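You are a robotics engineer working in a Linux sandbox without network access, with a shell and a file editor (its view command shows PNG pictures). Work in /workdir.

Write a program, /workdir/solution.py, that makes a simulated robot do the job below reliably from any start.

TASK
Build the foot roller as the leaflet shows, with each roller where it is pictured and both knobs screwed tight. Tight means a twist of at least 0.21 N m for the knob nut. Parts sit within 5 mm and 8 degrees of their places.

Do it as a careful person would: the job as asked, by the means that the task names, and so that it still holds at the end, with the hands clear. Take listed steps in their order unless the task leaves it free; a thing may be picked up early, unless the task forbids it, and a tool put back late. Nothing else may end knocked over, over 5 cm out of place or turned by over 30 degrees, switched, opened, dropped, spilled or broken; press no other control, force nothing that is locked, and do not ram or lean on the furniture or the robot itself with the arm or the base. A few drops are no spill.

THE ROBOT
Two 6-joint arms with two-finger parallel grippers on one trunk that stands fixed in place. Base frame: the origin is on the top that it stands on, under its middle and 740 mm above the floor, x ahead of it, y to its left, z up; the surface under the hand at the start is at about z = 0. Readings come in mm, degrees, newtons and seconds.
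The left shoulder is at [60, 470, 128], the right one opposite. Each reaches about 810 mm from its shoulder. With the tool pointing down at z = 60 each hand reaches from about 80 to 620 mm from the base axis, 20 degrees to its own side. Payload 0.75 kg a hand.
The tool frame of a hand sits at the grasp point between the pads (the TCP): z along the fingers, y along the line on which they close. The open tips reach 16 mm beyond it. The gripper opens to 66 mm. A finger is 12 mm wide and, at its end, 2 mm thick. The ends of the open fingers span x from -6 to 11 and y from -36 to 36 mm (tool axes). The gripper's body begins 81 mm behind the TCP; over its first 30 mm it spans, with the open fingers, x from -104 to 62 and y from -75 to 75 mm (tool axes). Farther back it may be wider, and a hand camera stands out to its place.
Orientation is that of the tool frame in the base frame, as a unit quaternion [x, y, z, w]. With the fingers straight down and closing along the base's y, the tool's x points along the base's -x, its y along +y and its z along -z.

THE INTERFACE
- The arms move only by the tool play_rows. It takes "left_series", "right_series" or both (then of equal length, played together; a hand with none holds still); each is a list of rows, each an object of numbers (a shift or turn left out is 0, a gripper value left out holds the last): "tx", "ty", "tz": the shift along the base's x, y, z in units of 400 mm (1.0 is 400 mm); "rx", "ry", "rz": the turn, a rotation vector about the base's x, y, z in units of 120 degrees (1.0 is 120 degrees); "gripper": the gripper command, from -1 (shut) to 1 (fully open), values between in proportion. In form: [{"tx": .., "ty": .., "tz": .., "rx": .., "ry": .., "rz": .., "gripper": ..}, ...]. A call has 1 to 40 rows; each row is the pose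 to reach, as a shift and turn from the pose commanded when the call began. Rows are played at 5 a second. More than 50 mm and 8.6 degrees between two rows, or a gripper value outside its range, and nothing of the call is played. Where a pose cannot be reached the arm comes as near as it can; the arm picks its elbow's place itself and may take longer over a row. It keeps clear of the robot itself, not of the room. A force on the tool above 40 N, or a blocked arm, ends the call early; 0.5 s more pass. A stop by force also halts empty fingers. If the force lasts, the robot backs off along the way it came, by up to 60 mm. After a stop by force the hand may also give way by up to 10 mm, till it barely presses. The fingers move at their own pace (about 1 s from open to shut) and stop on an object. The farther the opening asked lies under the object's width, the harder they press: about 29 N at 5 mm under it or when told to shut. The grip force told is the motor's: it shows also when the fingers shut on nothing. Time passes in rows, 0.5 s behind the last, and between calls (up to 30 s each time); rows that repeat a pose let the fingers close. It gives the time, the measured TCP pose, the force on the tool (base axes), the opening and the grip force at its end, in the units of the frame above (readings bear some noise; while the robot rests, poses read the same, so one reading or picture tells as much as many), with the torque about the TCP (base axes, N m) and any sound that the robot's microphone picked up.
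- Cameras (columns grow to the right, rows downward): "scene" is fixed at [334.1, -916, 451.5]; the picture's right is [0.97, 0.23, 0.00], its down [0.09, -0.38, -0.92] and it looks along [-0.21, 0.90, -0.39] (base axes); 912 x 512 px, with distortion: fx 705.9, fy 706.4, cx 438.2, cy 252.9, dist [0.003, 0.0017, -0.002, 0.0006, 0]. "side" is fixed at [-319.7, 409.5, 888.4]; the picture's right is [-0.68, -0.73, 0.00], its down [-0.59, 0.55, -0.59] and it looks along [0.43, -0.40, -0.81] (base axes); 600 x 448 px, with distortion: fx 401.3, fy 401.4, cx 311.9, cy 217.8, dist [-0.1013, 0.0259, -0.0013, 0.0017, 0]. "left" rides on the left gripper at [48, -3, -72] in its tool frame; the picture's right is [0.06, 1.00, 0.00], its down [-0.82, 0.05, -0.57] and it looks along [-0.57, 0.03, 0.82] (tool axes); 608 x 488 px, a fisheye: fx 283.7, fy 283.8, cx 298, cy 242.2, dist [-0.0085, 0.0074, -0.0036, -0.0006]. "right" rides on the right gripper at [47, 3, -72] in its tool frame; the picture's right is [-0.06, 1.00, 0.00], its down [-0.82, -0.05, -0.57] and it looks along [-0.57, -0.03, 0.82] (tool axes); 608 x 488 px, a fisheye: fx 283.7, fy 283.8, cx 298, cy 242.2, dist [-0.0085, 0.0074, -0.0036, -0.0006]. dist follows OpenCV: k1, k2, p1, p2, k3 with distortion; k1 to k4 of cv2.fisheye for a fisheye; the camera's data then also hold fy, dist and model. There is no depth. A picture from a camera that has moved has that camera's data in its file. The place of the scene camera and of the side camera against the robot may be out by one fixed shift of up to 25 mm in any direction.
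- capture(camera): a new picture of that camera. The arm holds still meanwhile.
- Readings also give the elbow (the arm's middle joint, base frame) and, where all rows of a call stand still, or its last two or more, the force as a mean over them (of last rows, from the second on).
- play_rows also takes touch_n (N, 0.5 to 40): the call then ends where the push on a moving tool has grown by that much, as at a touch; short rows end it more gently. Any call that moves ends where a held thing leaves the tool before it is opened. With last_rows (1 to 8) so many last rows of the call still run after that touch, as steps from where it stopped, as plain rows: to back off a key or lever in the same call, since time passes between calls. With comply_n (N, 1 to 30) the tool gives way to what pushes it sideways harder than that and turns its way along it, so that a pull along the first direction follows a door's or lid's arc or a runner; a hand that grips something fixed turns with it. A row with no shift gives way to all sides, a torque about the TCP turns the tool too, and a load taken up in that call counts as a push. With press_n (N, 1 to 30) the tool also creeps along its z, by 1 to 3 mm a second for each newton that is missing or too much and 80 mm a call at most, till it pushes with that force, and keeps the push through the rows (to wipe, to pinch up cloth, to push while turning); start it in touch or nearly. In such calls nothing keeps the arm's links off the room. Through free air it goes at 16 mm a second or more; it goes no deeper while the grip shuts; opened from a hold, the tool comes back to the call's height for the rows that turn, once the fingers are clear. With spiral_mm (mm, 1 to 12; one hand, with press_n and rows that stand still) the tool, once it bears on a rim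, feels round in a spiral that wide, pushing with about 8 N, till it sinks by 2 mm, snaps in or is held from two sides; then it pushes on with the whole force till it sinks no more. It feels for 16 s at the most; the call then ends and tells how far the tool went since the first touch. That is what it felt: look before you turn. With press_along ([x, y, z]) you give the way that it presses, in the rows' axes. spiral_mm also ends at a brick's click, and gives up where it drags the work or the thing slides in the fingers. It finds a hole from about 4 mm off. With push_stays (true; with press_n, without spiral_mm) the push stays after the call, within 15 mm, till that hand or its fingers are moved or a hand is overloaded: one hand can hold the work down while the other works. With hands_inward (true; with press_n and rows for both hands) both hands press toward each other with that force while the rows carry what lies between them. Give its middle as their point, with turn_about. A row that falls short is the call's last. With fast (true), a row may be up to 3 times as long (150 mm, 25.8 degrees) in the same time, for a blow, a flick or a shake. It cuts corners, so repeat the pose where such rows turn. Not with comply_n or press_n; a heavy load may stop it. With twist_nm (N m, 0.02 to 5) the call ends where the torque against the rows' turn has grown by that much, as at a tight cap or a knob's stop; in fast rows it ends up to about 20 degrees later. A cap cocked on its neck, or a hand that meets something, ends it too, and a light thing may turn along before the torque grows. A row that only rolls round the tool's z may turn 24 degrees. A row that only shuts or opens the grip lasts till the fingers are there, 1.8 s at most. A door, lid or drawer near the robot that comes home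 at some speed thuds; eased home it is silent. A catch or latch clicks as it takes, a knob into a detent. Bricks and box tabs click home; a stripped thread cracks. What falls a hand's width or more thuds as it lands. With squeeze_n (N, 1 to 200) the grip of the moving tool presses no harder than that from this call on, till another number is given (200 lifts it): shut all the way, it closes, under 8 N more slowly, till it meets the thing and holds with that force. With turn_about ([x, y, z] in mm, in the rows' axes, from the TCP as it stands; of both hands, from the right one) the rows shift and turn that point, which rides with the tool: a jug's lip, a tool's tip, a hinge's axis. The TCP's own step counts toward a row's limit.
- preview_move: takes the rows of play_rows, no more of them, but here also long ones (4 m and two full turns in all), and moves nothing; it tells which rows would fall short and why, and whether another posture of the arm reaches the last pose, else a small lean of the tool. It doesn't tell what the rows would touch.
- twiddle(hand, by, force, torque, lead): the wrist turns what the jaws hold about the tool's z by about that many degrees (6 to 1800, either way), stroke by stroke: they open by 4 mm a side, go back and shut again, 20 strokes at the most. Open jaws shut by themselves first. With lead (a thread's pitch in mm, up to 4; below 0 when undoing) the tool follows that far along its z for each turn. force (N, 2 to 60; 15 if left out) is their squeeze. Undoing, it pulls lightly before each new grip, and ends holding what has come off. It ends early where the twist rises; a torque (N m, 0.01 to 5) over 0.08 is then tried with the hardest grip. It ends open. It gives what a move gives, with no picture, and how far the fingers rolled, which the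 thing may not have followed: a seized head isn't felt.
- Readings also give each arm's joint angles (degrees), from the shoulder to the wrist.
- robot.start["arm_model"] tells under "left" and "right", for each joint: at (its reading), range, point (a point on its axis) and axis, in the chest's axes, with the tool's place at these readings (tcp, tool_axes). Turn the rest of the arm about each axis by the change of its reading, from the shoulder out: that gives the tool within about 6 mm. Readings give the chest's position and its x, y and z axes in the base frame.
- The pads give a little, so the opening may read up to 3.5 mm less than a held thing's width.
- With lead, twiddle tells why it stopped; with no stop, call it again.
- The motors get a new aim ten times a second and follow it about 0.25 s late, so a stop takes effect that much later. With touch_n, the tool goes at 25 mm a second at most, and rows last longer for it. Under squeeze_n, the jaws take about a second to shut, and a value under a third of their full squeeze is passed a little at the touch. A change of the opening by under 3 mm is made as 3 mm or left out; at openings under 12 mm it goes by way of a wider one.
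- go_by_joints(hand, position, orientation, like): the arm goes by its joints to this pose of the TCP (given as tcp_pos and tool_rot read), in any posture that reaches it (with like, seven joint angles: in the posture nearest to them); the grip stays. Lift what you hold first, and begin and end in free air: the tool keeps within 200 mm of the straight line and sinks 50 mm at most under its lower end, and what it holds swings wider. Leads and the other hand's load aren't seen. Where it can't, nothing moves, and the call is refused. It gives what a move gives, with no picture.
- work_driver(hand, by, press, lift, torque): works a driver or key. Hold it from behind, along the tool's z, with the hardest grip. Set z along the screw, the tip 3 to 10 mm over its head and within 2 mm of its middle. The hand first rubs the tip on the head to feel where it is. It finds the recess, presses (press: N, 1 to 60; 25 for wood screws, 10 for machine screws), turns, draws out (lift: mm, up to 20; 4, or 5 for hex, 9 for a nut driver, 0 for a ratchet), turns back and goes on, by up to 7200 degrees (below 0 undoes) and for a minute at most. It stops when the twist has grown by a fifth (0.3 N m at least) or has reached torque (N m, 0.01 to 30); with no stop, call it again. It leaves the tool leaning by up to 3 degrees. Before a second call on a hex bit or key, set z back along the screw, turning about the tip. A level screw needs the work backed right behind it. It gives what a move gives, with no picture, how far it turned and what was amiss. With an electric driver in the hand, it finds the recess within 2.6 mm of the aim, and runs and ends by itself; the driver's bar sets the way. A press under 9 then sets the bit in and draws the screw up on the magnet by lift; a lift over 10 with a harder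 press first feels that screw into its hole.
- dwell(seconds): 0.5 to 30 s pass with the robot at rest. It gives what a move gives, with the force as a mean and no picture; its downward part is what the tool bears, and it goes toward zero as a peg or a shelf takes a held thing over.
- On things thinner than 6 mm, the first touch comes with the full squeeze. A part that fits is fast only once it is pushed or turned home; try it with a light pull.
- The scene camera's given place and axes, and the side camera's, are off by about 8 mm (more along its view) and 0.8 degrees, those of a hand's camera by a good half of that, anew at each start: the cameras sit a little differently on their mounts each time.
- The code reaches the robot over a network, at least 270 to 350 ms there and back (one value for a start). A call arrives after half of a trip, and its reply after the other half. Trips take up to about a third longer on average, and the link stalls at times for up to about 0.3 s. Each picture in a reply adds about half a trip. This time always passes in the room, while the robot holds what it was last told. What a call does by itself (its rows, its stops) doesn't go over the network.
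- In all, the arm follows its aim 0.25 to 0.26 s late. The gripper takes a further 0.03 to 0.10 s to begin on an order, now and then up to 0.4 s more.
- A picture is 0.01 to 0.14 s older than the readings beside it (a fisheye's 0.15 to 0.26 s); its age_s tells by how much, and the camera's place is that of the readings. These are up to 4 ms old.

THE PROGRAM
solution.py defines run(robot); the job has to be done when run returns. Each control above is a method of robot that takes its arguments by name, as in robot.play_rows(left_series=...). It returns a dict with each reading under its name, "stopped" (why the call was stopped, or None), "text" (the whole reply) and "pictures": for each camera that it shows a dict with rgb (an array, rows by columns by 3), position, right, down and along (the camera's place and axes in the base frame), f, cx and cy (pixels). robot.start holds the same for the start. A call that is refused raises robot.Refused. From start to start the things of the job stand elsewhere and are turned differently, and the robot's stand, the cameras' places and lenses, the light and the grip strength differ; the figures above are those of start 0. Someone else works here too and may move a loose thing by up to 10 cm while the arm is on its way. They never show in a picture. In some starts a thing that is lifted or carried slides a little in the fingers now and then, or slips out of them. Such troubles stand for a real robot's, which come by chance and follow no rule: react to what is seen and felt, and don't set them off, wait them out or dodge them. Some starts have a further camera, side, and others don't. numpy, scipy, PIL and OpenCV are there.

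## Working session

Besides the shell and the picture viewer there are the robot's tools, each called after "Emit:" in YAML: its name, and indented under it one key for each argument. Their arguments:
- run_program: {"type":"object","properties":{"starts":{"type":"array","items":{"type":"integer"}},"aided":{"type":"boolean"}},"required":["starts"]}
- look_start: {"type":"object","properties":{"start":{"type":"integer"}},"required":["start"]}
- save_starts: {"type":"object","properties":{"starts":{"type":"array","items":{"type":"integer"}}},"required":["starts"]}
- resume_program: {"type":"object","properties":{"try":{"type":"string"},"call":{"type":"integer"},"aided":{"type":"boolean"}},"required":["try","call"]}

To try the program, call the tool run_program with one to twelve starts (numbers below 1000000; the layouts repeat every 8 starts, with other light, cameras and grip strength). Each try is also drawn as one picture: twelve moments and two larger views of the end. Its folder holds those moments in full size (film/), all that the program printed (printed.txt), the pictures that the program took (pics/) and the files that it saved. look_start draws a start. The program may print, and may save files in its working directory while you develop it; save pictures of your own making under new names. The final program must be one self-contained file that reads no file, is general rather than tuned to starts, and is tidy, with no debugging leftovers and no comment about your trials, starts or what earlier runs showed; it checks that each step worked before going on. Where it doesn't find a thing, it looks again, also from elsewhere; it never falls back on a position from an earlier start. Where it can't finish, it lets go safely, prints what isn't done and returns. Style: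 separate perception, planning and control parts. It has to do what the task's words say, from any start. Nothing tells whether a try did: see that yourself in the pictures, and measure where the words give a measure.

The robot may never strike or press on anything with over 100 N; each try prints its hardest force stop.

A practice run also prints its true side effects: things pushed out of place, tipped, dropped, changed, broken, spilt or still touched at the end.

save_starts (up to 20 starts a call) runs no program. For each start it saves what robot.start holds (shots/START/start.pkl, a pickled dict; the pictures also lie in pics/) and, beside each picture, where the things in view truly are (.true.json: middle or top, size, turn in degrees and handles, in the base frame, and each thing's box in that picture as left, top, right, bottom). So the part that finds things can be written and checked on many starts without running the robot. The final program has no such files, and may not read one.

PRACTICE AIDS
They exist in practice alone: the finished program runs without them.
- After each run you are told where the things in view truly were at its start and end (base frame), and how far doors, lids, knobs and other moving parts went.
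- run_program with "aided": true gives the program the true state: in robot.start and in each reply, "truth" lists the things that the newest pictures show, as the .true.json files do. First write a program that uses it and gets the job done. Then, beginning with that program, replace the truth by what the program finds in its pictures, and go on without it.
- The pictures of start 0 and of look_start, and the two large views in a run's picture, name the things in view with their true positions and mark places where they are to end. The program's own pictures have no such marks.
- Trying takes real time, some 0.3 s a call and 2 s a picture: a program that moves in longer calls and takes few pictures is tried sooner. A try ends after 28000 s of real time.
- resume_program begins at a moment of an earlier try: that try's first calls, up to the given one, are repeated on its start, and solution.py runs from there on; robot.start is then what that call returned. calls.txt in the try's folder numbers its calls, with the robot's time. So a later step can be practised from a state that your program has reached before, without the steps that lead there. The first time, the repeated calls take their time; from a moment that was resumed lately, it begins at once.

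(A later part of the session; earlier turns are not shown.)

Emit:
run_program:
  starts: [124,125,126,127,128,129,130,131,132,133,134,135]
  aided: false

```text
start 124: the program ran to its end; ended at 1621 s after 792 calls; force stops 0; side effects: none; picture: runs/021_start124/film.png
truly, at the start (base frame, mm): roller frame middle [188.0, 21.0, 82.0], turned -86.0 degrees; axle middle [363.0, 259.0, 73.0], turned -126.0 degrees; axle middle [337.0, 222.0, 73.0], turned -126.0 degrees; axle middle [310.0, 184.0, 73.0], turned -126.0 degrees; ribbed roller middle [26.0, 184.0, 14.0], turned -68.0 degrees; knobbed roller middle [87.0, -109.0, 14.0], turned -105.0 degrees; knobbed roller middle [63.0, -186.0, 14.0], turned -123.0 degrees; ribbed roller middle [30.0, 258.0, 14.0], turned -78.0 degrees; ribbed roller middle [295.0, 55.0, 14.0], turned -59.0 degrees; knobbed roller middle [151.0, -177.0, 14.0], turned -102.0 degrees; knobbed roller middle [157.0, -253.0, 14.0], turned -69.0 degrees; ribbed roller middle [214.0, 207.0, 14.0], turned -103.0 degrees; long roller middle [157.0, 360.0, 27.0], turned -119.0 degrees; long roller middle [149.0, -368.0, 27.0], turned -104.0 degrees; top cheek middle [231.0, -260.0, 10.0], turned -94.0 degrees; knob nut middle [73.0, 116.0, 13.0], turned -59.0 degrees
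truly, at the end (base frame, mm): roller frame middle [188.0, 21.0, 82.0], turned -88.0 degrees; axle middle [199.0, -30.0, 73.0], turned -131.0 degrees; axle middle [197.0, 22.0, 73.0], turned -134.0 degrees; axle middle [196.0, 74.0, 73.0], turned -135.0 degrees; ribbed roller middle [199.0, -31.0, 61.0], turned -80.0 degrees; knobbed roller middle [196.0, 74.0, 61.0], turned -89.0 degrees; knobbed roller middle [196.0, 74.0, 115.0], turned -134.0 degrees; ribbed roller middle [196.0, 74.0, 88.0], turned -75.0 degrees; ribbed roller middle [199.0, -31.0, 115.0], turned -103.0 degrees; knobbed roller middle [199.0, -31.0, 34.0], turned -90.0 degrees; knobbed roller middle [199.0, -31.0, 88.0], turned -38.0 degrees; ribbed roller middle [196.0, 74.0, 34.0], turned -144.0 degrees; long roller middle [198.0, 22.0, 47.0], turned 3.0 degrees; long roller middle [197.0, 22.0, 101.0], turned 152.0 degrees; top cheek middle [188.0, 22.0, 141.0], turned -88.0 degrees; knob nut middle [180.0, 118.0, 164.0], turned -101.0 degrees
The foot roller is built and both knobs are tight.

start 125: the program ran to its end; ended at 1613 s after 774 calls; force stops 0; side effects: none; picture: runs/021_start125/film.png
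truly, at the start (base frame, mm): roller frame middle [170.0, -9.0, 82.0], turned 100.0 degrees; axle middle [-20.0, -223.0, 73.0], turned 78.0 degrees; axle middle [-11.0, -178.0, 73.0], turned 78.0 degrees; axle middle [-1.0, -133.0, 73.0], turned 78.0 degrees; ribbed roller middle [252.0, -128.0, 14.0], turned 68.0 degrees; knobbed roller middle [235.0, 187.0, 14.0], turned 76.0 degrees; knobbed roller middle [331.0, 193.0, 14.0], turned 122.0 degrees; ribbed roller middle [204.0, -226.0, 14.0], turned 104.0 degrees; ribbed roller middle [69.0, -107.0, 14.0], turned 71.0 degrees; knobbed roller middle [152.0, 159.0, 14.0], turned 90.0 degrees; knobbed roller middle [139.0, 232.0, 14.0], turned 114.0 degrees; ribbed roller middle [81.0, -271.0, 14.0], turned 94.0 degrees; long roller middle [261.0, -329.0, 27.0], turned 60.0 degrees; long roller middle [236.0, 313.0, 27.0], turned 62.0 degrees; top cheek middle [-2.0, 230.0, 10.0], turned 75.0 degrees; knob nut middle [282.0, -63.0, 13.0], turned 129.0 degrees
truly, at the end (base frame, mm): roller frame middle [170.0, -9.0, 82.0], turned 100.0 degrees; axle middle [152.0, 41.0, 73.0], turned 55.0 degrees; axle middle [161.0, -10.0, 73.0], turned 56.0 degrees; axle middle [169.0, -62.0, 73.0], turned -35.0 degrees; ribbed roller middle [152.0, 41.0, 115.0], turned 63.0 degrees; knobbed roller middle [152.0, 42.0, 88.0], turned 57.0 degrees; knobbed roller middle [170.0, -62.0, 115.0], turned 97.0 degrees; ribbed roller middle [152.0, 42.0, 61.0], turned 129.0 degrees; ribbed roller middle [169.0, -61.0, 88.0], turned 110.0 degrees; knobbed roller middle [170.0, -62.0, 61.0], turned 85.0 degrees; knobbed roller middle [152.0, 42.0, 34.0], turned 122.0 degrees; ribbed roller middle [170.0, -62.0, 34.0], turned 85.0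 degrees; long roller middle [161.0, -11.0, 101.0], turned -111.0 degrees; long roller middle [161.0, -11.0, 47.0], turned 27.0 degrees; top cheek middle [170.0, -9.0, 141.0], turned 100.0 degrees; knob nut middle [192.0, -103.0, 164.0], turned 163.0 degrees
long roller of step 3: the long roller slipped out of the fingers
right knob nut: the knob nut is not where it was
The foot roller is built and both knobs are tight.

start 126: the program ran to its end; ended at 1966 s after 759 calls; force stops 0; side effects: none; picture: runs/021_start126/film.png
truly, at the start (base frame, mm): roller frame middle [183.0, 72.0, 82.0], turned -91.0 degrees; axle middle [267.0, 389.0, 73.0], turned -91.0 degrees; axle middle [266.0, 343.0, 73.0], turned -91.0 degrees; axle middle [266.0, 297.0, 73.0], turned -91.0 degrees; ribbed roller middle [-22.0, 168.0, 14.0], turned -113.0 degrees; knobbed roller middle [100.0, 23.0, 14.0], turned -58.0 degrees; knobbed roller middle [91.0, -107.0, 14.0], turned -122.0 degrees; ribbed roller middle [76.0, 345.0, 14.0], turned -110.0 degrees; ribbed roller middle [163.0, 231.0, 14.0], turned -107.0 degrees; knobbed roller middle [175.0, -93.0, 14.0], turned -83.0 degrees; knobbed roller middle [166.0, -174.0, 14.0], turned -103.0 degrees; ribbed roller middle [185.0, 296.0, 14.0], turned -68.0 degrees; long roller middle [234.0, 458.0, 27.0], turned -113.0 degrees; long roller middle [58.0, -243.0, 27.0], turned -70.0 degrees; top cheek middle [262.0, -185.0, 10.0], turned -86.0 degrees; knob nut middle [58.0, 155.0, 13.0], turned -108.0 degrees
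truly, at the end (base frame, mm): roller frame middle [182.0, 73.0, 82.0], turned -91.0 degrees; axle middle [191.0, 73.0, 73.0], turned -136.0 degrees; axle middle [192.0, 123.0, 73.0], turned -125.0 degrees; axle middle [190.0, 21.0, 73.0], turned -91.0 degrees; ribbed roller middle [192.0, 122.0, 88.0], turned -100.0 degrees; knobbed roller middle [189.0, 20.0, 34.0], turned 31.0 degrees; knobbed roller middle [192.0, 123.0, 61.0], turned -105.0 degrees; ribbed roller middle [190.0, 21.0, 115.0], turned 8.0 degrees; ribbed roller middle [192.0, 124.0, 34.0], turned 179.0 degrees; knobbed roller middle [189.0, 21.0, 88.0], turned -71.0 degrees; knobbed roller middle [192.0, 121.0, 115.0], turned -119.0 degrees; ribbed roller middle [189.0, 21.0, 61.0], turned -81.0 degrees; long roller middle [190.0, 73.0, 47.0], turned 169.0 degrees; long roller middle [190.0, 73.0, 101.0], turned -85.0 degrees; top cheek middle [182.0, 73.0, 148.0], turned -91.0 degrees; knob nut middle [178.0, 165.0, 176.0], turned -76.0 degrees
left knob nut: the top cheek is not where it was
left knob nut: the top cheek is not where it was
left knob nut: the top cheek is not where it was
left knob nut: the top cheek is not where it was
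left knob nut: the top cheek is not where it was
left knob nut: the top cheek is not where it was
left knob nut: the top cheek is not where it was
left knob nut: the top cheek is not where it was
right knob nut: the frame was not seen clearly
Not done: left knob nut

start 127: the program ran to its end; ended at 1587 s after 755 calls; force stops 0; side effects: none; picture: runs/021_start127/film.png
truly, at the start (base frame, mm): roller frame middle [194.0, 5.0, 82.0], turned -92.0 degrees; axle middle [286.0, 194.0, 73.0], turned -89.0 degrees; axle middle [287.0, 148.0, 73.0], turned -89.0 degrees; axle middle [288.0, 102.0, 73.0], turned -89.0 degrees; ribbed roller middle [34.0, 199.0, 14.0], turned -93.0 degrees; knobbed roller middle [49.0, -114.0, 14.0], turned -53.0 degrees; knobbed roller middle [51.0, -253.0, 14.0], turned -112.0 degrees; ribbed roller middle [64.0, 278.0, 14.0], turned -74.0 degrees; ribbed roller middle [112.0, 155.0, 14.0], turned -79.0 degrees; knobbed roller middle [289.0, -62.0, 14.0], turned -72.0 degrees; knobbed roller middle [158.0, -214.0, 14.0], turned -70.0 degrees; ribbed roller middle [177.0, 229.0, 14.0], turned -107.0 degrees; long roller middle [250.0, 354.0, 27.0], turned -93.0 degrees; long roller middle [70.0, -322.0, 27.0], turned -64.0 degrees; top cheek middle [248.0, -280.0, 10.0], turned -94.0 degrees; knob nut middle [27.0, 92.0, 13.0], turned -84.0 degrees
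truly, at the end (base frame, mm): roller frame middle [193.0, 9.0, 82.0], turned -92.0 degrees; axle middle [204.0, 60.0, 73.0], turned -107.0 degrees; axle middle [202.0, 8.0, 73.0], turned -91.0 degrees; axle middle [200.0, -44.0, 73.0], turned -90.0 degrees; ribbed roller middle [204.0, 59.0, 88.0], turned -93.0 degrees; knobbed roller middle [203.0, 60.0, 61.0], turned -49.0 degrees; knobbed roller middle [204.0, 60.0, 115.0], turned -158.0 degrees; ribbed roller middle [200.0, -44.0, 115.0], turned 177.0 degrees; ribbed roller middle [200.0, -44.0, 61.0], turned -76.0 degrees; knobbed roller middle [200.0, -45.0, 34.0], turned -74.0 degrees; knobbed roller middle [200.0, -45.0, 88.0], turned -57.0 degrees; ribbed roller middle [204.0, 60.0, 34.0], turned -143.0 degrees; long roller middle [202.0, 7.0, 47.0], turned -136.0 degrees; long roller middle [201.0, 8.0, 101.0], turned 80.0 degrees; top cheek middle [193.0, 9.0, 141.0], turned -92.0 degrees; knob nut middle [190.0, 106.0, 164.0], turned -103.0 degrees
top cheek: the top cheek is not where it was
The foot roller is built and both knobs are tight.

start 128: the program ran to its end; ended at 1522 s after 742 calls; force stops 0; side effects: none; picture: runs/021_start128/film.png
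truly, at the start (base frame, mm): roller frame middle [173.0, -23.0, 82.0], turned -96.0 degrees; axle middle [246.0, 236.0, 73.0], turned -93.0 degrees; axle middle [243.0, 190.0, 73.0], turned -93.0 degrees; axle middle [241.0, 144.0, 73.0], turned -93.0 degrees; ribbed roller middle [10.0, 141.0, 14.0], turned -88.0 degrees; knobbed roller middle [-3.0, -111.0, 14.0], turned -110.0 degrees; knobbed roller middle [82.0, -229.0, 14.0], turned -119.0 degrees; ribbed roller middle [102.0, 240.0, 14.0], turned -54.0 degrees; ribbed roller middle [170.0, 184.0, 14.0], turned -79.0 degrees; knobbed roller middle [92.0, -164.0, 14.0], turned -81.0 degrees; knobbed roller middle [166.0, -262.0, 14.0], turned -77.0 degrees; ribbed roller middle [164.0, 285.0, 14.0], turned -89.0 degrees; long roller middle [43.0, 339.0, 27.0], turned -101.0 degrees; long roller middle [114.0, -348.0, 27.0], turned -71.0 degrees; top cheek middle [232.0, -293.0, 10.0], turned -92.0 degrees; knob nut middle [85.0, 124.0, 13.0], turned -99.0 degrees
truly, at the end (base frame, mm): roller frame middle [173.0, -25.0, 82.0], turned -97.0 degrees; axle middle [188.0, 26.0, 73.0], turned -111.0 degrees; axle middle [182.0, -26.0, 73.0], turned -97.0 degrees; axle middle [176.0, -77.0, 73.0], turned -94.0 degrees; ribbed roller middle [175.0, -78.0, 115.0], turned -65.0 degrees; knobbed roller middle [188.0, 27.0, 115.0], turned -130.0 degrees; knobbed roller middle [188.0, 27.0, 61.0], turned -141.0 degrees; ribbed roller middle [188.0, 27.0, 88.0], turned -77.0 degrees; ribbed roller middle [175.0, -77.0, 61.0], turned -86.0 degrees; knobbed roller middle [176.0, -78.0, 88.0], turned -89.0 degrees; knobbed roller middle [176.0, -77.0, 34.0], turned -23.0 degrees; ribbed roller middle [188.0, 26.0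, 34.0], turned -111.0 degrees; long roller middle [181.0, -26.0, 101.0], turned 56.0 degrees; long roller middle [182.0, -26.0, 47.0], turned 135.0 degrees; top cheek middle [173.0, -25.0, 141.0], turned -97.0 degrees; knob nut middle [178.0, 72.0, 164.0], turned -94.0 degrees
The foot roller is built and both knobs are tight.

start 129: the program ran to its end; ended at 1668 s after 792 calls; force stops 0; side effects: none; picture: runs/021_start129/film.png
truly, at the start (base frame, mm): roller frame middle [189.0, 16.0, 82.0], turned -87.0 degrees; axle middle [238.0, 339.0, 73.0], turned -98.0 degrees; axle middle [232.0, 294.0, 73.0], turned -98.0 degrees; axle middle [226.0, 248.0, 73.0], turned -98.0 degrees; ribbed roller middle [78.0, 128.0, 14.0], turned -73.0 degrees; knobbed roller middle [-2.0, -149.0, 14.0], turned -118.0 degrees; knobbed roller middle [35.0, -233.0, 14.0], turned -58.0 degrees; ribbed roller middle [-8.0, 230.0, 14.0], turned -88.0 degrees; ribbed roller middle [262.0, 82.0, 14.0], turned -77.0 degrees; knobbed roller middle [94.0, -118.0, 14.0], turned -103.0 degrees; knobbed roller middle [145.0, -241.0, 14.0], turned -78.0 degrees; ribbed roller middle [75.0, 195.0, 14.0], turned -129.0 degrees; long roller middle [140.0, 319.0, 27.0], turned -57.0 degrees; long roller middle [169.0, -348.0, 27.0], turned -63.0 degrees; top cheek middle [273.0, -295.0, 10.0], turned -109.0 degrees; knob nut middle [113.0, -35.0, 13.0], turned -118.0 degrees
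truly, at the end (base frame, mm): roller frame middle [189.0, 16.0, 82.0], turned -88.0 degrees; axle middle [198.0, 16.0, 73.0], turned -133.0 degrees; axle middle [196.0, 69.0, 73.0], turned -102.0 degrees; axle middle [200.0, -35.0, 73.0], turned -87.0 degrees; ribbed roller middle [196.0, 68.0, 34.0], turned -88.0 degrees; knobbed roller middle [196.0, 68.0, 61.0], turned -145.0 degrees; knobbed roller middle [200.0, -36.0, 88.0], turned -56.0 degrees; ribbed roller middle [196.0, 68.0, 88.0], turned -71.0 degrees; ribbed roller middle [200.0, -36.0, 115.0], turned -31.0 degrees; knobbed roller middle [199.0, -36.0, 34.0], turned -99.0 degrees; knobbed roller middle [196.0, 68.0, 115.0], turned -73.0 degrees; ribbed roller middle [200.0, -35.0, 61.0], turned -141.0 degrees; long roller middle [197.0, 16.0, 47.0], turned -74.0 degrees; long roller middle [198.0, 16.0, 101.0], turned -32.0 degrees; top cheek middle [189.0, 16.0, 141.0], turned -88.0 degrees; knob nut middle [187.0, -81.0, 163.0], turned -169.0 degrees
The foot roller is built and both knobs are tight.

start 130: the program ran to its end; ended at 1585 s after 776 calls; force stops 0; side effects: none; picture: runs/021_start130/film.png
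truly, at the start (base frame, mm): roller frame middle [165.0, -18.0, 82.0], turned 97.0 degrees; axle middle [71.0, -320.0, 73.0], turned 92.0 degrees; axle middle [70.0, -274.0, 73.0], turned 92.0 degrees; axle middle [69.0, -228.0, 73.0], turned 92.0 degrees; ribbed roller middle [256.0, -167.0, 14.0], turned 70.0 degrees; knobbed roller middle [289.0, 87.0, 14.0], turned 93.0 degrees; knobbed roller middle [223.0, 136.0, 14.0], turned 97.0 degrees; ribbed roller middle [270.0, -236.0, 14.0], turned 69.0 degrees; ribbed roller middle [3.0, -165.0, 14.0], turned 82.0 degrees; knobbed roller middle [145.0, 189.0, 14.0], turned 95.0 degrees; knobbed roller middle [171.0, 262.0, 14.0], turned 99.0 degrees; ribbed roller middle [181.0, -266.0, 14.0], turned 110.0 degrees; long roller middle [150.0, -343.0, 27.0], turned 81.0 degrees; long roller middle [176.0, 360.0, 27.0], turned 108.0 degrees; top cheek middle [52.0, 199.0, 10.0], turned 102.0 degrees; knob nut middle [243.0, -98.0, 13.0], turned 113.0 degrees
truly, at the end (base frame, mm): roller frame middle [167.0, -18.0, 82.0], turned 97.0 degrees; axle middle [152.0, 33.0, 73.0], turned 95.0 degrees; axle middle [158.0, -19.0, 73.0], turned 97.0 degrees; axle middle [164.0, -71.0, 73.0], turned -9.0 degrees; ribbed roller middle [152.0, 32.0, 115.0], turned 91.0 degrees; knobbed roller middle [165.0, -71.0, 61.0], turned 84.0 degrees; knobbed roller middle [152.0, 33.0, 88.0], turned 70.0 degrees; ribbed roller middle [165.0, -71.0, 88.0], turned 120.0 degrees; ribbed roller middle [165.0, -71.0, 34.0], turned 81.0 degrees; knobbed roller middle [152.0, 33.0, 34.0], turned 92.0 degrees; knobbed roller middle [165.0, -71.0, 115.0], turned 73.0 degrees; ribbed roller middle [153.0, 33.0, 61.0], turned 143.0 degrees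; long roller middle [159.0, -19.0, 101.0], turned 101.0 degrees; long roller middle [159.0, -19.0, 47.0], turned 66.0 degrees; top cheek middle [167.0, -17.0, 141.0], turned 97.0 degrees; knob nut middle [162.0, 79.0, 163.0], turned 55.0 degrees
The foot roller is built and both knobs are tight.

start 131: the program ran to its end; ended at 1521 s after 752 calls; force stops 0; side effects: none; picture: runs/021_start131/film.png
truly, at the start (base frame, mm): roller frame middle [158.0, 7.0, 82.0], turned -111.0 degrees; axle middle [365.0, 258.0, 73.0], turned -120.0 degrees; axle middle [342.0, 218.0, 73.0], turned -120.0 degrees; axle middle [319.0, 178.0, 73.0], turned -120.0 degrees; ribbed roller middle [58.0, 176.0, 14.0], turned -101.0 degrees; knobbed roller middle [26.0, -177.0, 14.0], turned -77.0 degrees; knobbed roller middle [104.0, -277.0, 14.0], turned -89.0 degrees; ribbed roller middle [84.0, 286.0, 14.0], turned -92.0 degrees; ribbed roller middle [232.0, 171.0, 14.0], turned -84.0 degrees; knobbed roller middle [93.0, -185.0, 14.0], turned -115.0 degrees; knobbed roller middle [166.0, -213.0, 14.0], turned -90.0 degrees; ribbed roller middle [146.0, 269.0, 14.0], turned -122.0 degrees; long roller middle [221.0, 367.0, 27.0], turned -57.0 degrees; long roller middle [71.0, -347.0, 27.0], turned -86.0 degrees; top cheek middle [263.0, -290.0, 10.0], turned -97.0 degrees; knob nut middle [52.0, 96.0, 13.0], turned -72.0 degrees
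truly, at the end (base frame, mm): roller frame middle [155.0, 9.0, 82.0], turned -111.0 degrees; axle middle [145.0, -43.0, 73.0], turned -139.0 degrees; axle middle [164.0, 6.0, 73.0], turned -137.0 degrees; axle middle [182.0, 54.0, 73.0], turned -142.0 degrees; ribbed roller middle [182.0, 54.0, 88.0], turned -120.0 degrees; knobbed roller middle [146.0, -44.0, 88.0], turned -97.0 degrees; knobbed roller middle [182.0, 54.0, 115.0], turned -5.0 degrees; ribbed roller middle [145.0, -43.0, 115.0], turned 142.0 degrees; ribbed roller middle [145.0, -43.0, 61.0], turned -121.0 degrees; knobbed roller middle [146.0, -43.0, 34.0], turned -125.0 degrees; knobbed roller middle [183.0, 54.0, 61.0], turned -66.0 degrees; ribbed roller middle [183.0, 54.0, 34.0], turned 174.0 degrees; long roller middle [164.0, 6.0, 47.0], turned -124.0 degrees; long roller middle [164.0, 5.0, 101.0], turned 170.0 degrees; top cheek middle [155.0, 8.0, 141.0], turned -111.0 degrees; knob nut middle [184.0, 101.0, 164.0], turned 23.0 degrees
The foot roller is built and both knobs are tight.

start 132: the program ran to its end; ended at 1550 s after 763 calls; force stops 0; side effects: none; picture: runs/021_start132/film.png
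truly, at the start (base frame, mm): roller frame middle [188.0, 21.0, 82.0], turned -86.0 degrees; axle middle [363.0, 259.0, 73.0], turned -126.0 degrees; axle middle [337.0, 222.0, 73.0], turned -126.0 degrees; axle middle [310.0, 184.0, 73.0], turned -126.0 degrees; ribbed roller middle [26.0, 184.0, 14.0], turned -68.0 degrees; knobbed roller middle [87.0, -109.0, 14.0], turned -105.0 degrees; knobbed roller middle [63.0, -186.0, 14.0], turned -123.0 degrees; ribbed roller middle [30.0, 258.0, 14.0], turned -78.0 degrees; ribbed roller middle [295.0, 55.0, 14.0], turned -59.0 degrees; knobbed roller middle [151.0, -177.0, 14.0], turned -102.0 degrees; knobbed roller middle [157.0, -253.0, 14.0], turned -69.0 degrees; ribbed roller middle [214.0, 207.0, 14.0], turned -103.0 degrees; long roller middle [157.0, 360.0, 27.0], turned -119.0 degrees; long roller middle [149.0, -368.0, 27.0], turned -104.0 degrees; top cheek middle [231.0, -260.0, 10.0], turned -94.0 degrees; knob nut middle [73.0, 116.0, 13.0], turned -59.0 degrees
truly, at the end (base frame, mm): roller frame middle [186.0, 26.0, 82.0], turned -86.0 degrees; axle middle [198.0, -25.0, 73.0], turned -130.0 degrees; axle middle [195.0, 27.0, 73.0], turned -129.0 degrees; axle middle [191.0, 79.0, 73.0], turned -131.0 degrees; ribbed roller middle [198.0, -26.0, 115.0], turned -47.0 degrees; knobbed roller middle [191.0, 78.0, 61.0], turned -87.0 degrees; ribbed roller middle [191.0, 78.0, 88.0], turned -58.0 degrees; ribbed roller middle [191.0, 78.0, 34.0], turned -115.0 degrees; knobbed roller middle [198.0, -26.0, 34.0], turned -83.0 degrees; knobbed roller middle [198.0, -26.0, 88.0], turned -34.0 degrees; ribbed roller middle [198.0, -26.0, 61.0], turned -114.0 degrees; long roller middle [195.0,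 26.0, 47.0], turned 3.0 degrees; long roller middle [195.0, 27.0, 101.0], turned 154.0 degrees; top cheek middle [186.0, 26.0, 141.0], turned -86.0 degrees; knob nut middle [174.0, 123.0, 164.0], turned -96.0 degrees; knob nut middle [186.0, -71.0, 163.0], turned 175.0 degrees
The foot roller is built and both knobs are tight.

start 133: the program ran to its end; ended at 1602 s after 759 calls; force stops 0; side effects: none; picture: runs/021_start133/film.png
truly, at the start (base frame, mm): roller frame middle [170.0, -9.0, 82.0], turned 100.0 degrees; axle middle [-20.0, -223.0, 73.0], turned 78.0 degrees; axle middle [-11.0, -178.0, 73.0], turned 78.0 degrees; axle middle [-1.0, -133.0, 73.0], turned 78.0 degrees; ribbed roller middle [252.0, -128.0, 14.0], turned 68.0 degrees; knobbed roller middle [235.0, 187.0, 14.0], turned 76.0 degrees; knobbed roller middle [331.0, 193.0, 14.0], turned 122.0 degrees; ribbed roller middle [204.0, -226.0, 14.0], turned 104.0 degrees; ribbed roller middle [69.0, -107.0, 14.0], turned 71.0 degrees; knobbed roller middle [152.0, 159.0, 14.0], turned 90.0 degrees; knobbed roller middle [139.0, 232.0, 14.0], turned 114.0 degrees; ribbed roller middle [81.0, -271.0, 14.0], turned 94.0 degrees; long roller middle [261.0, -329.0, 27.0], turned 60.0 degrees; long roller middle [236.0, 313.0, 27.0], turned 62.0 degrees; top cheek middle [-2.0, 230.0, 10.0], turned 75.0 degrees; knob nut middle [282.0, -63.0, 13.0], turned 129.0 degrees
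truly, at the end (base frame, mm): roller frame middle [171.0, -9.0, 82.0], turned 98.0 degrees; axle middle [154.0, 41.0, 73.0], turned 51.0 degrees; axle middle [162.0, -11.0, 73.0], turned 53.0 degrees; axle middle [169.0, -62.0, 73.0], turned -35.0 degrees; ribbed roller middle [154.0, 41.0, 115.0], turned 60.0 degrees; knobbed roller middle [169.0, -62.0, 115.0], turned 54.0 degrees; knobbed roller middle [154.0, 41.0, 88.0], turned 86.0 degrees; ribbed roller middle [154.0, 41.0, 61.0], turned 128.0 degrees; ribbed roller middle [169.0, -62.0, 88.0], turned 109.0 degrees; knobbed roller middle [169.0, -63.0, 61.0], turned 81.0 degrees; knobbed roller middle [154.0, 41.0, 34.0], turned 121.0 degrees; ribbed roller middle [169.0, -63.0, 34.0], turned 78.0 degrees; long roller middle [161.0, -11.0, 47.0], turned 143.0 degrees; long roller middle [162.0, -10.0, 101.0], turned 25.0 degrees; top cheek middle [170.0, -9.0, 141.0], turned 99.0 degrees; knob nut middle [191.0, -104.0, 164.0], turned 162.0 degrees
The foot roller is built and both knobs are tight.

start 134: the program ran to its end; ended at 1503 s after 706 calls; force stops 0; side effects: none; picture: runs/021_start134/film.png
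truly, at the start (base frame, mm): roller frame middle [183.0, 72.0, 82.0], turned -91.0 degrees; axle middle [267.0, 389.0, 73.0], turned -91.0 degrees; axle middle [266.0, 343.0, 73.0], turned -91.0 degrees; axle middle [266.0, 297.0, 73.0], turned -91.0 degrees; ribbed roller middle [-22.0, 168.0, 14.0], turned -113.0 degrees; knobbed roller middle [100.0, 23.0, 14.0], turned -58.0 degrees; knobbed roller middle [91.0, -107.0, 14.0], turned -122.0 degrees; ribbed roller middle [76.0, 345.0, 14.0], turned -110.0 degrees; ribbed roller middle [163.0, 231.0, 14.0], turned -107.0 degrees; knobbed roller middle [175.0, -93.0, 14.0], turned -83.0 degrees; knobbed roller middle [166.0, -174.0, 14.0], turned -103.0 degrees; ribbed roller middle [185.0, 296.0, 14.0], turned -68.0 degrees; long roller middle [234.0, 458.0, 27.0], turned -113.0 degrees; long roller middle [58.0, -243.0, 27.0], turned -70.0 degrees; top cheek middle [262.0, -185.0, 10.0], turned -86.0 degrees; knob nut middle [58.0, 155.0, 13.0], turned -108.0 degrees
truly, at the end (base frame, mm): roller frame middle [182.0, 73.0, 82.0], turned -91.0 degrees; axle middle [191.0, 73.0, 73.0], turned -137.0 degrees; axle middle [192.0, 125.0, 73.0], turned -101.0 degrees; axle middle [190.0, 21.0, 73.0], turned -89.0 degrees; ribbed roller middle [192.0, 125.0, 88.0], turned -100.0 degrees; knobbed roller middle [190.0, 20.0, 34.0], turned 31.0 degrees; knobbed roller middle [192.0, 125.0, 61.0], turned -108.0 degrees; ribbed roller middle [190.0, 21.0, 115.0], turned 10.0 degrees; ribbed roller middle [192.0, 125.0, 34.0], turned 175.0 degrees; knobbed roller middle [190.0, 21.0, 88.0], turned -39.0 degrees; knobbed roller middle [192.0, 125.0, 115.0], turned -119.0 degrees; ribbed roller middle [190.0, 21.0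, 61.0], turned -82.0 degrees; long roller middle [191.0, 72.0, 47.0], turned 167.0 degrees; long roller middle [190.0, 72.0, 101.0], turned -85.0 degrees; top cheek middle [182.0, 73.0, 141.0], turned -91.0 degrees; knob nut middle [178.0, 170.0, 164.0], turned -102.0 degrees
The foot roller is built and both knobs are tight.

start 135: the program ran to its end; ended at 1499 s after 735 calls; force stops 0; side effects: none; picture: runs/021_start135/film.png
truly, at the start (base frame, mm): roller frame middle [194.0, 5.0, 82.0], turned -92.0 degrees; axle middle [286.0, 194.0, 73.0], turned -89.0 degrees; axle middle [287.0, 148.0, 73.0], turned -89.0 degrees; axle middle [288.0, 102.0, 73.0], turned -89.0 degrees; ribbed roller middle [34.0, 199.0, 14.0], turned -93.0 degrees; knobbed roller middle [49.0, -114.0, 14.0], turned -53.0 degrees; knobbed roller middle [51.0, -253.0, 14.0], turned -112.0 degrees; ribbed roller middle [64.0, 278.0, 14.0], turned -74.0 degrees; ribbed roller middle [112.0, 155.0, 14.0], turned -79.0 degrees; knobbed roller middle [289.0, -62.0, 14.0], turned -72.0 degrees; knobbed roller middle [158.0, -214.0, 14.0], turned -70.0 degrees; ribbed roller middle [177.0, 229.0, 14.0], turned -107.0 degrees; long roller middle [250.0, 354.0, 27.0], turned -93.0 degrees; long roller middle [70.0, -322.0, 27.0], turned -64.0 degrees; top cheek middle [248.0, -280.0, 10.0], turned -94.0 degrees; knob nut middle [27.0, 92.0, 13.0], turned -84.0 degrees
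truly, at the end (base frame, mm): roller frame middle [193.0, 7.0, 82.0], turned -93.0 degrees; axle middle [204.0, 59.0, 73.0], turned -112.0 degrees; axle middle [202.0, 7.0, 73.0], turned -92.0 degrees; axle middle [199.0, -45.0, 73.0], turned -93.0 degrees; ribbed roller middle [204.0, 58.0, 88.0], turned -93.0 degrees; knobbed roller middle [204.0, 59.0, 61.0], turned -41.0 degrees; knobbed roller middle [205.0, 59.0, 115.0], turned -162.0 degrees; ribbed roller middle [199.0, -45.0, 115.0], turned 177.0 degrees; ribbed roller middle [199.0, -44.0, 61.0], turned -79.0 degrees; knobbed roller middle [199.0, -45.0, 34.0], turned -74.0 degrees; knobbed roller middle [200.0, -45.0, 88.0], turned -60.0 degrees; ribbed roller middle [204.0, 59.0, 34.0], turned -141.0 degrees; long roller middle [202.0, 6.0, 47.0], turned -136.0 degrees; long roller middle [201.0, 7.0, 101.0], turned 129.0 degrees; top cheek middle [193.0, 8.0, 141.0], turned -93.0 degrees; knob nut middle [192.0, 104.0, 164.0], turned -104.0 degrees
The foot roller is built and both knobs are tight.
```

View /workdir/runs/021_start126/film.png

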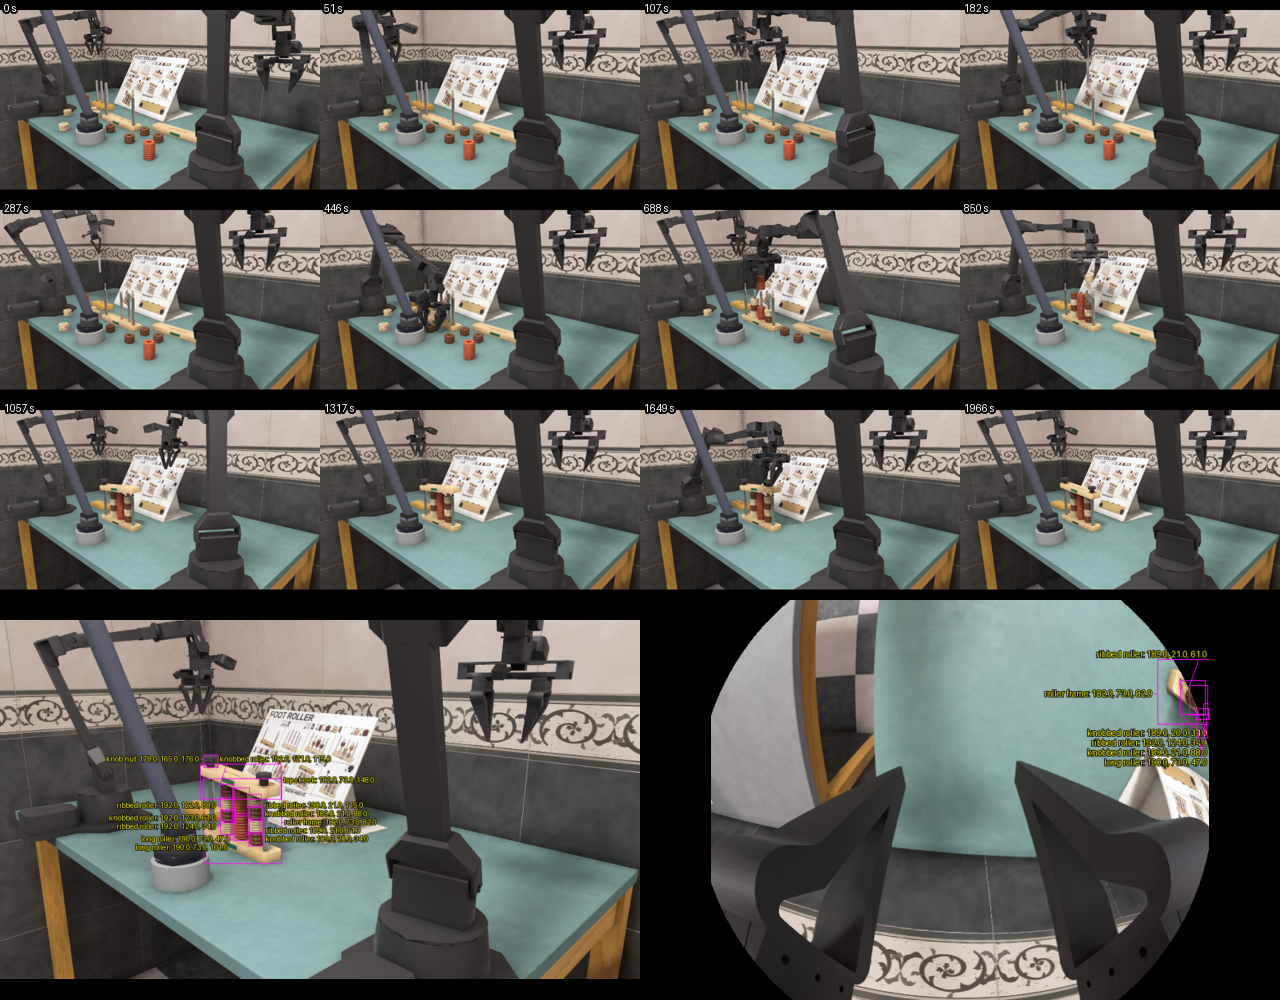

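```bash
cd /workdir; cp -r src src_021; cp solution.py dev/solution_021.py; ls runs/021_start126 runs/021_start126/film; ls runs/021_start126/pics | grep png | tr '\n' ' '; cat src/b_parts.py
```

```text
runs/021_start126:
calls.txt
film
film.png
pics
printed.txt
solution.py

runs/021_start126/film:
00_0s.png
01_51s.png
02_107s.png
03_182s.png
04_287s.png
05_446s.png
06_688s.png
07_850s.png
08_1057s.png
09_1317s.png
10_1649s.png
11_1966s.png
000_left.png 000_right.png 000_scene.png 000_side.png 008_left.png 011_left.png 015_left.png 017_left.png 020_left.png 023_left.png 026_left.png 029_left.png 032_left.png 035_left.png 037_left.png 040_left.png 044_right.png 047_right.png 051_right.png 053_right.png 056_right.png 059_right.png 061_right.png 065_right.png 067_right.png 070_right.png 073_right.png 075_right.png 081_left.png 083_left.png 089_left.png 092_left.png 094_left.png 096_left.png 100_left.png 106_left.png 109_left.png 111_left.png 118_left.png 120_left.png 122_left.png 131_left.png 135_left.png 140_left.png 144_left.png 146_left.png 153_left.png 155_left.png 157_left.png 159_left.png 163_left.png 168_left.png 172_left.png 174_left.png 183_left.png 185_left.png 189_left.png 193_left.png 198_left.png 201_left.png 204_left.png 210_left.png 213_left.png 220_left.png 223_left.png 229_left.png 232_left.png 234_left.png 242_left.png 244_left.png 254_left.png 257_left.png 262_left.png 266_left.png 268_left.png 275_left.png 277_left.png 281_left.png 284_left.png 289_left.png 292_left.png 295_left.png 302_left.png 304_left.png 308_left.png 312_left.png 317_left.png 320_left.png 322_left.png 329_left.png 331_left.png 334_left.png 337_left.png 342_left.png 347_right.png 349_right.png 354_right.png 356_right.png 363_right.png 366_right.png 371_right.png 374_right.png 376_right.png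 385_right.png 387_right.png 390_right.png 393_right.png 398_right.png 403_left.png 405_left.png 410_left.png 412_left.png 416_left.png 420_left.png 425_left.png 428_left.png 430_left.png 437_left.png 440_left.png 446_left.png 449_left.png 454_left.png 458_right.png 462_right.png 464_right.png 471_right.png 473_right.png 476_right.png 480_right.png 482_right.png 489_right.png 493_left.png 495_left.png 502_left.png 504_left.png 506_left.png 509_left.png 511_left.png 515_left.png 519_right.png 522_right.png 524_right.png 526_right.png 530_left.png 532_left.png 536_right.png 539_right.png 541_right.png 543_right.png 546_left.png 548_left.png 552_right.png 555_right.png 557_right.png 559_right.png 562_left.png 564_left.png 568_right.png 570_right.png 573_right.png 575_right.png 578_left.png 580_left.png 584_right.png 586_right.png 588_right.png 590_right.png 594_left.png 596_left.png 600_right.png 602_right.png 604_right.png 606_right.png 609_left.png 612_left.png 616_right.png 618_right.png 620_right.png 622_right.png 625_left.png 627_left.png 632_right.png 636_left.png 638_left.png 645_left.png 647_left.png 649_left.png 652_left.png 656_right.png 658_right.png 660_right.png 662_right.png 664_right.png 667_left.png 669_left.png 672_left.png 678_left.png 680_left.png 684_left.png 686_left.png 689_left.png 691_left.png 695_left.png 698_left.png 700_left.png 708_right.png 710_right.png 819_right.png # ======================================================================================
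# The kit and its leaflet
# ======================================================================================


@dataclass(frozen=True)
class Piece:
    """A convex solid: a core rectangle, grown by a radius, between two heights."""

    radius: float
    low: float
    high: float
    centre: tuple = (0.0, 0.0)
    core: tuple = (0.0, 0.0)
    colour: str = "steel"
    bevel: float = 0.0
    rough: float = 0.1
    corners: int = 32

    @cached_property
    def points(self):
        angles = (np.arange(self.corners) + 0.5) * 2 * np.pi / self.corners
        ring = np.c_[np.cos(angles), np.sin(angles)]
        levels = ((self.bevel, self.low), (0, self.low + self.bevel),
                  (0, self.high - self.bevel), (self.bevel, self.high))
        return np.concatenate([np.c_[self.centre + np.sign(ring) * self.core + ring * (self.radius - cut),
                                     np.full(len(ring), z)] for cut, z in levels])


@dataclass(frozen=True)
class Hole:
    """The countersunk mouth of a hole, facing up (1) or down (-1)."""

    centre: tuple
    radius: float
    mouth: float
    facing: int = 1


@dataclass(frozen=True, eq=False)
class Kind:
    """A kind of thing: its width in the grip, and the turns (axis, angle) that it may fall over by."""

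    name: str
    pieces: tuple
    holes: tuple = ()
    width: float = 0.0
    tumbles: tuple = ()

    @property
    def height(self):
        return max(piece.high for piece in self.pieces)

    @property
    def colour(self):
        return self.pieces[0].colour


@dataclass(eq=False)
class Thing:
    """A thing in the room.  Its origin is the middle of its foot as it stands upright."""

    kind: Kind
    pose: np.ndarray
    carrier: object = None  # the stand, gripper or arm that it rides on

    @property
    def foot(self):
        return self.pose[:3, 3]

    @property
    def axis(self):
        return self.pose[:3, 2]

    @property
    def middle(self):
        return self.foot + self.axis * self.kind.height / 2

    @property
    def top(self):
        return self.foot + self.axis * self.kind.height

    @property
    def core(self):
        """The middle of its main piece."""
        return apply(self.pose, self.kind.pieces[0].points.mean(0))

    @property
    def heights(self):
        return np.concatenate([apply(self.pose, piece.points)[:, 2] for piece in self.kind.pieces])

    @property
    def crown(self):
        return self.heights.max()

    @property
    def upright(self):
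        return self.axis[2] > 0.95


def roller(name, colour, height, radius, rough):
    return Kind(name, (Piece(radius, 0, height, colour=colour, bevel=2.7, rough=rough),),
                (Hole((0, 0, height), 6.55, 8.1), Hole((0, 0, 0), 6.55, 8.1, -1)), 37.0, ((1, 90),))


# In the axes of the frame and of the cheek, the green label faces -y and x runs from left to right.
SOCKETS = ((-51.8, 8.7), (0.0, 8.7), (51.8, 8.7))
STUDS = ((-96.7, -6.1), (96.7, -6.1))
RACK_SOCKETS = ((-46.0, 0.0), (0.0, 0.0), (46.0, 0.0))
SOCKET_FLOOR, BOARD_TOP, SHOULDER, STUD_TOP = 5.0, 20.0, 131.0, 163.0
THREAD_START, CHEEK_TOP = 157.0, SHOULDER + BOARD_TOP

BOARD = Piece(10.7, 0, BOARD_TOP, core=(103.9, 13.2), colour="wood", bevel=0.8)
FRAME = Kind("frame", (BOARD, *(Piece(6, BOARD_TOP, SHOULDER, at, bevel=0.5) for at in STUDS),
                       *(Piece(3, SHOULDER, STUD_TOP, at, bevel=0.7) for at in STUDS)),
             tuple(Hole((*at, BOARD_TOP), 6.3, 8.0) for at in SOCKETS))
CHEEK = Kind("top cheek", (BOARD,), (*(Hole((*at, BOARD_TOP), 3.3, 5.3) for at in STUDS),
                                     *(Hole((*at, 0), 3.3, 5.3, -1) for at in STUDS),
                                     *(Hole((*at, 0), 6.3, 8.0, -1) for at in SOCKETS)),
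             48.0, ((0, 180), (0, 90), (0, -90)))
RACK = Kind("rack", (Piece(4, 0, 28, core=(66, 20), colour="yellow", bevel=1.0),))
AXLE = Kind("axle", (Piece(6, 0, 136, bevel=2.0),), (), 12.0, ((1, 90),))
NUT = Kind("knob nut", (Piece(16.5, 12, 25.4, colour="grey", bevel=2.2, rough=0.5, corners=6),
                        Piece(8.25, 0, 12, colour="grey")), (), 30.0, ((1, 180), (1, 90), (1, 64)))
RIBBED = roller("ribbed roller", "wood", 27, 18.6, 0.4)
KNOBBED = roller("knobbed roller", "brown", 27, 17.9, 0.9)
LONG = roller("long roller", "red", 54, 18.3, 0.4)
ROLLERS = (RIBBED, KNOBBED, LONG)
ROUND = (*ROLLERS, AXLE)  # alike from all sides and either way up
STANDS = (FRAME, RACK)
LEAFLET = Kind("leaflet", (Piece(0.5, -1, 0, (0, 149), (209.5, 148.5), rough=0.5, corners=4),))
LEAFLET_SLOPE = 60.0
KIT = {FRAME: 1, RACK: 1, CHEEK: 1, AXLE: 3, RIBBED: 4, KNOBBED: 4, LONG: 2, NUT: 2}

# Steps 3 to 6 of the leaflet: which roller goes on which axle (left, middle, right).
ROLLER_STEPS = (((0, RIBBED), (1, LONG), (2, KNOBBED)), ((0, KNOBBED), (2, RIBBED)),
                ((0, RIBBED), (1, LONG), (2, KNOBBED)), ((0, KNOBBED), (2, RIBBED)))


class Solids:
    """The pieces of several things, for asking about distances and lines of sight."""

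    def __init__(self, things):
        pairs = [(thing, piece) for thing in things for piece in thing.kind.pieces]
        self.frames = np.array([inv(t.pose @ shift(*p.centre, (p.low + p.high) / 2)) for t, p in pairs])
        self.core = np.array([p.core for _, p in pairs])[:, None]
        self.radius = np.array([p.radius for _, p in pairs])[:, None]
        self.half = np.array([(p.high - p.low) / 2 for _, p in pairs])[:, None]

    def _local(self, points):
        return points @ self.frames[:, :3, :3].transpose(0, 2, 1) + self.frames[:, None, :3, 3]

    def distance(self, points):
        """Each point's distance from the nearest piece; below zero inside one."""
        local = np.abs(self._local(points))
        flat = np.maximum(local[..., :2] - self.core, 0)
        side, over = np.hypot(flat[..., 0], flat[..., 1]) - self.radius, local[..., 2] - self.half
        return (np.hypot(np.maximum(side, 0), np.maximum(over, 0))
                + np.minimum(np.maximum(side, over), 0)).min(0)

    def hide(self, points, eye, margin):
        """For each piece, grown by a margin, the points that it hides from the eye."""
        start = self._local(points)
        way = self._local(eye[None]) - start + 1e-9
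        radius = self.radius + margin
        box = np.concatenate([self.core + radius[..., None], self.half[..., None] + margin], axis=-1)
        one, two = (-box - start) / way, (box - start) / way
        enter, leave = np.minimum(one, two).max(-1).clip(0), np.maximum(one, two).min(-1).clip(None, 1)
        nearest = np.clip(-(start * way)[..., :2].sum(-1) / (way ** 2)[..., :2].sum(-1), enter, leave)
        inside = False
        for share in (nearest, (enter + leave) / 2):
            flat = np.abs(start + way * share[..., None])[..., :2] - self.core
            inside = inside | (norm(np.maximum(flat, 0), axis=-1) < radius)
        return inside & (enter < leave)
```

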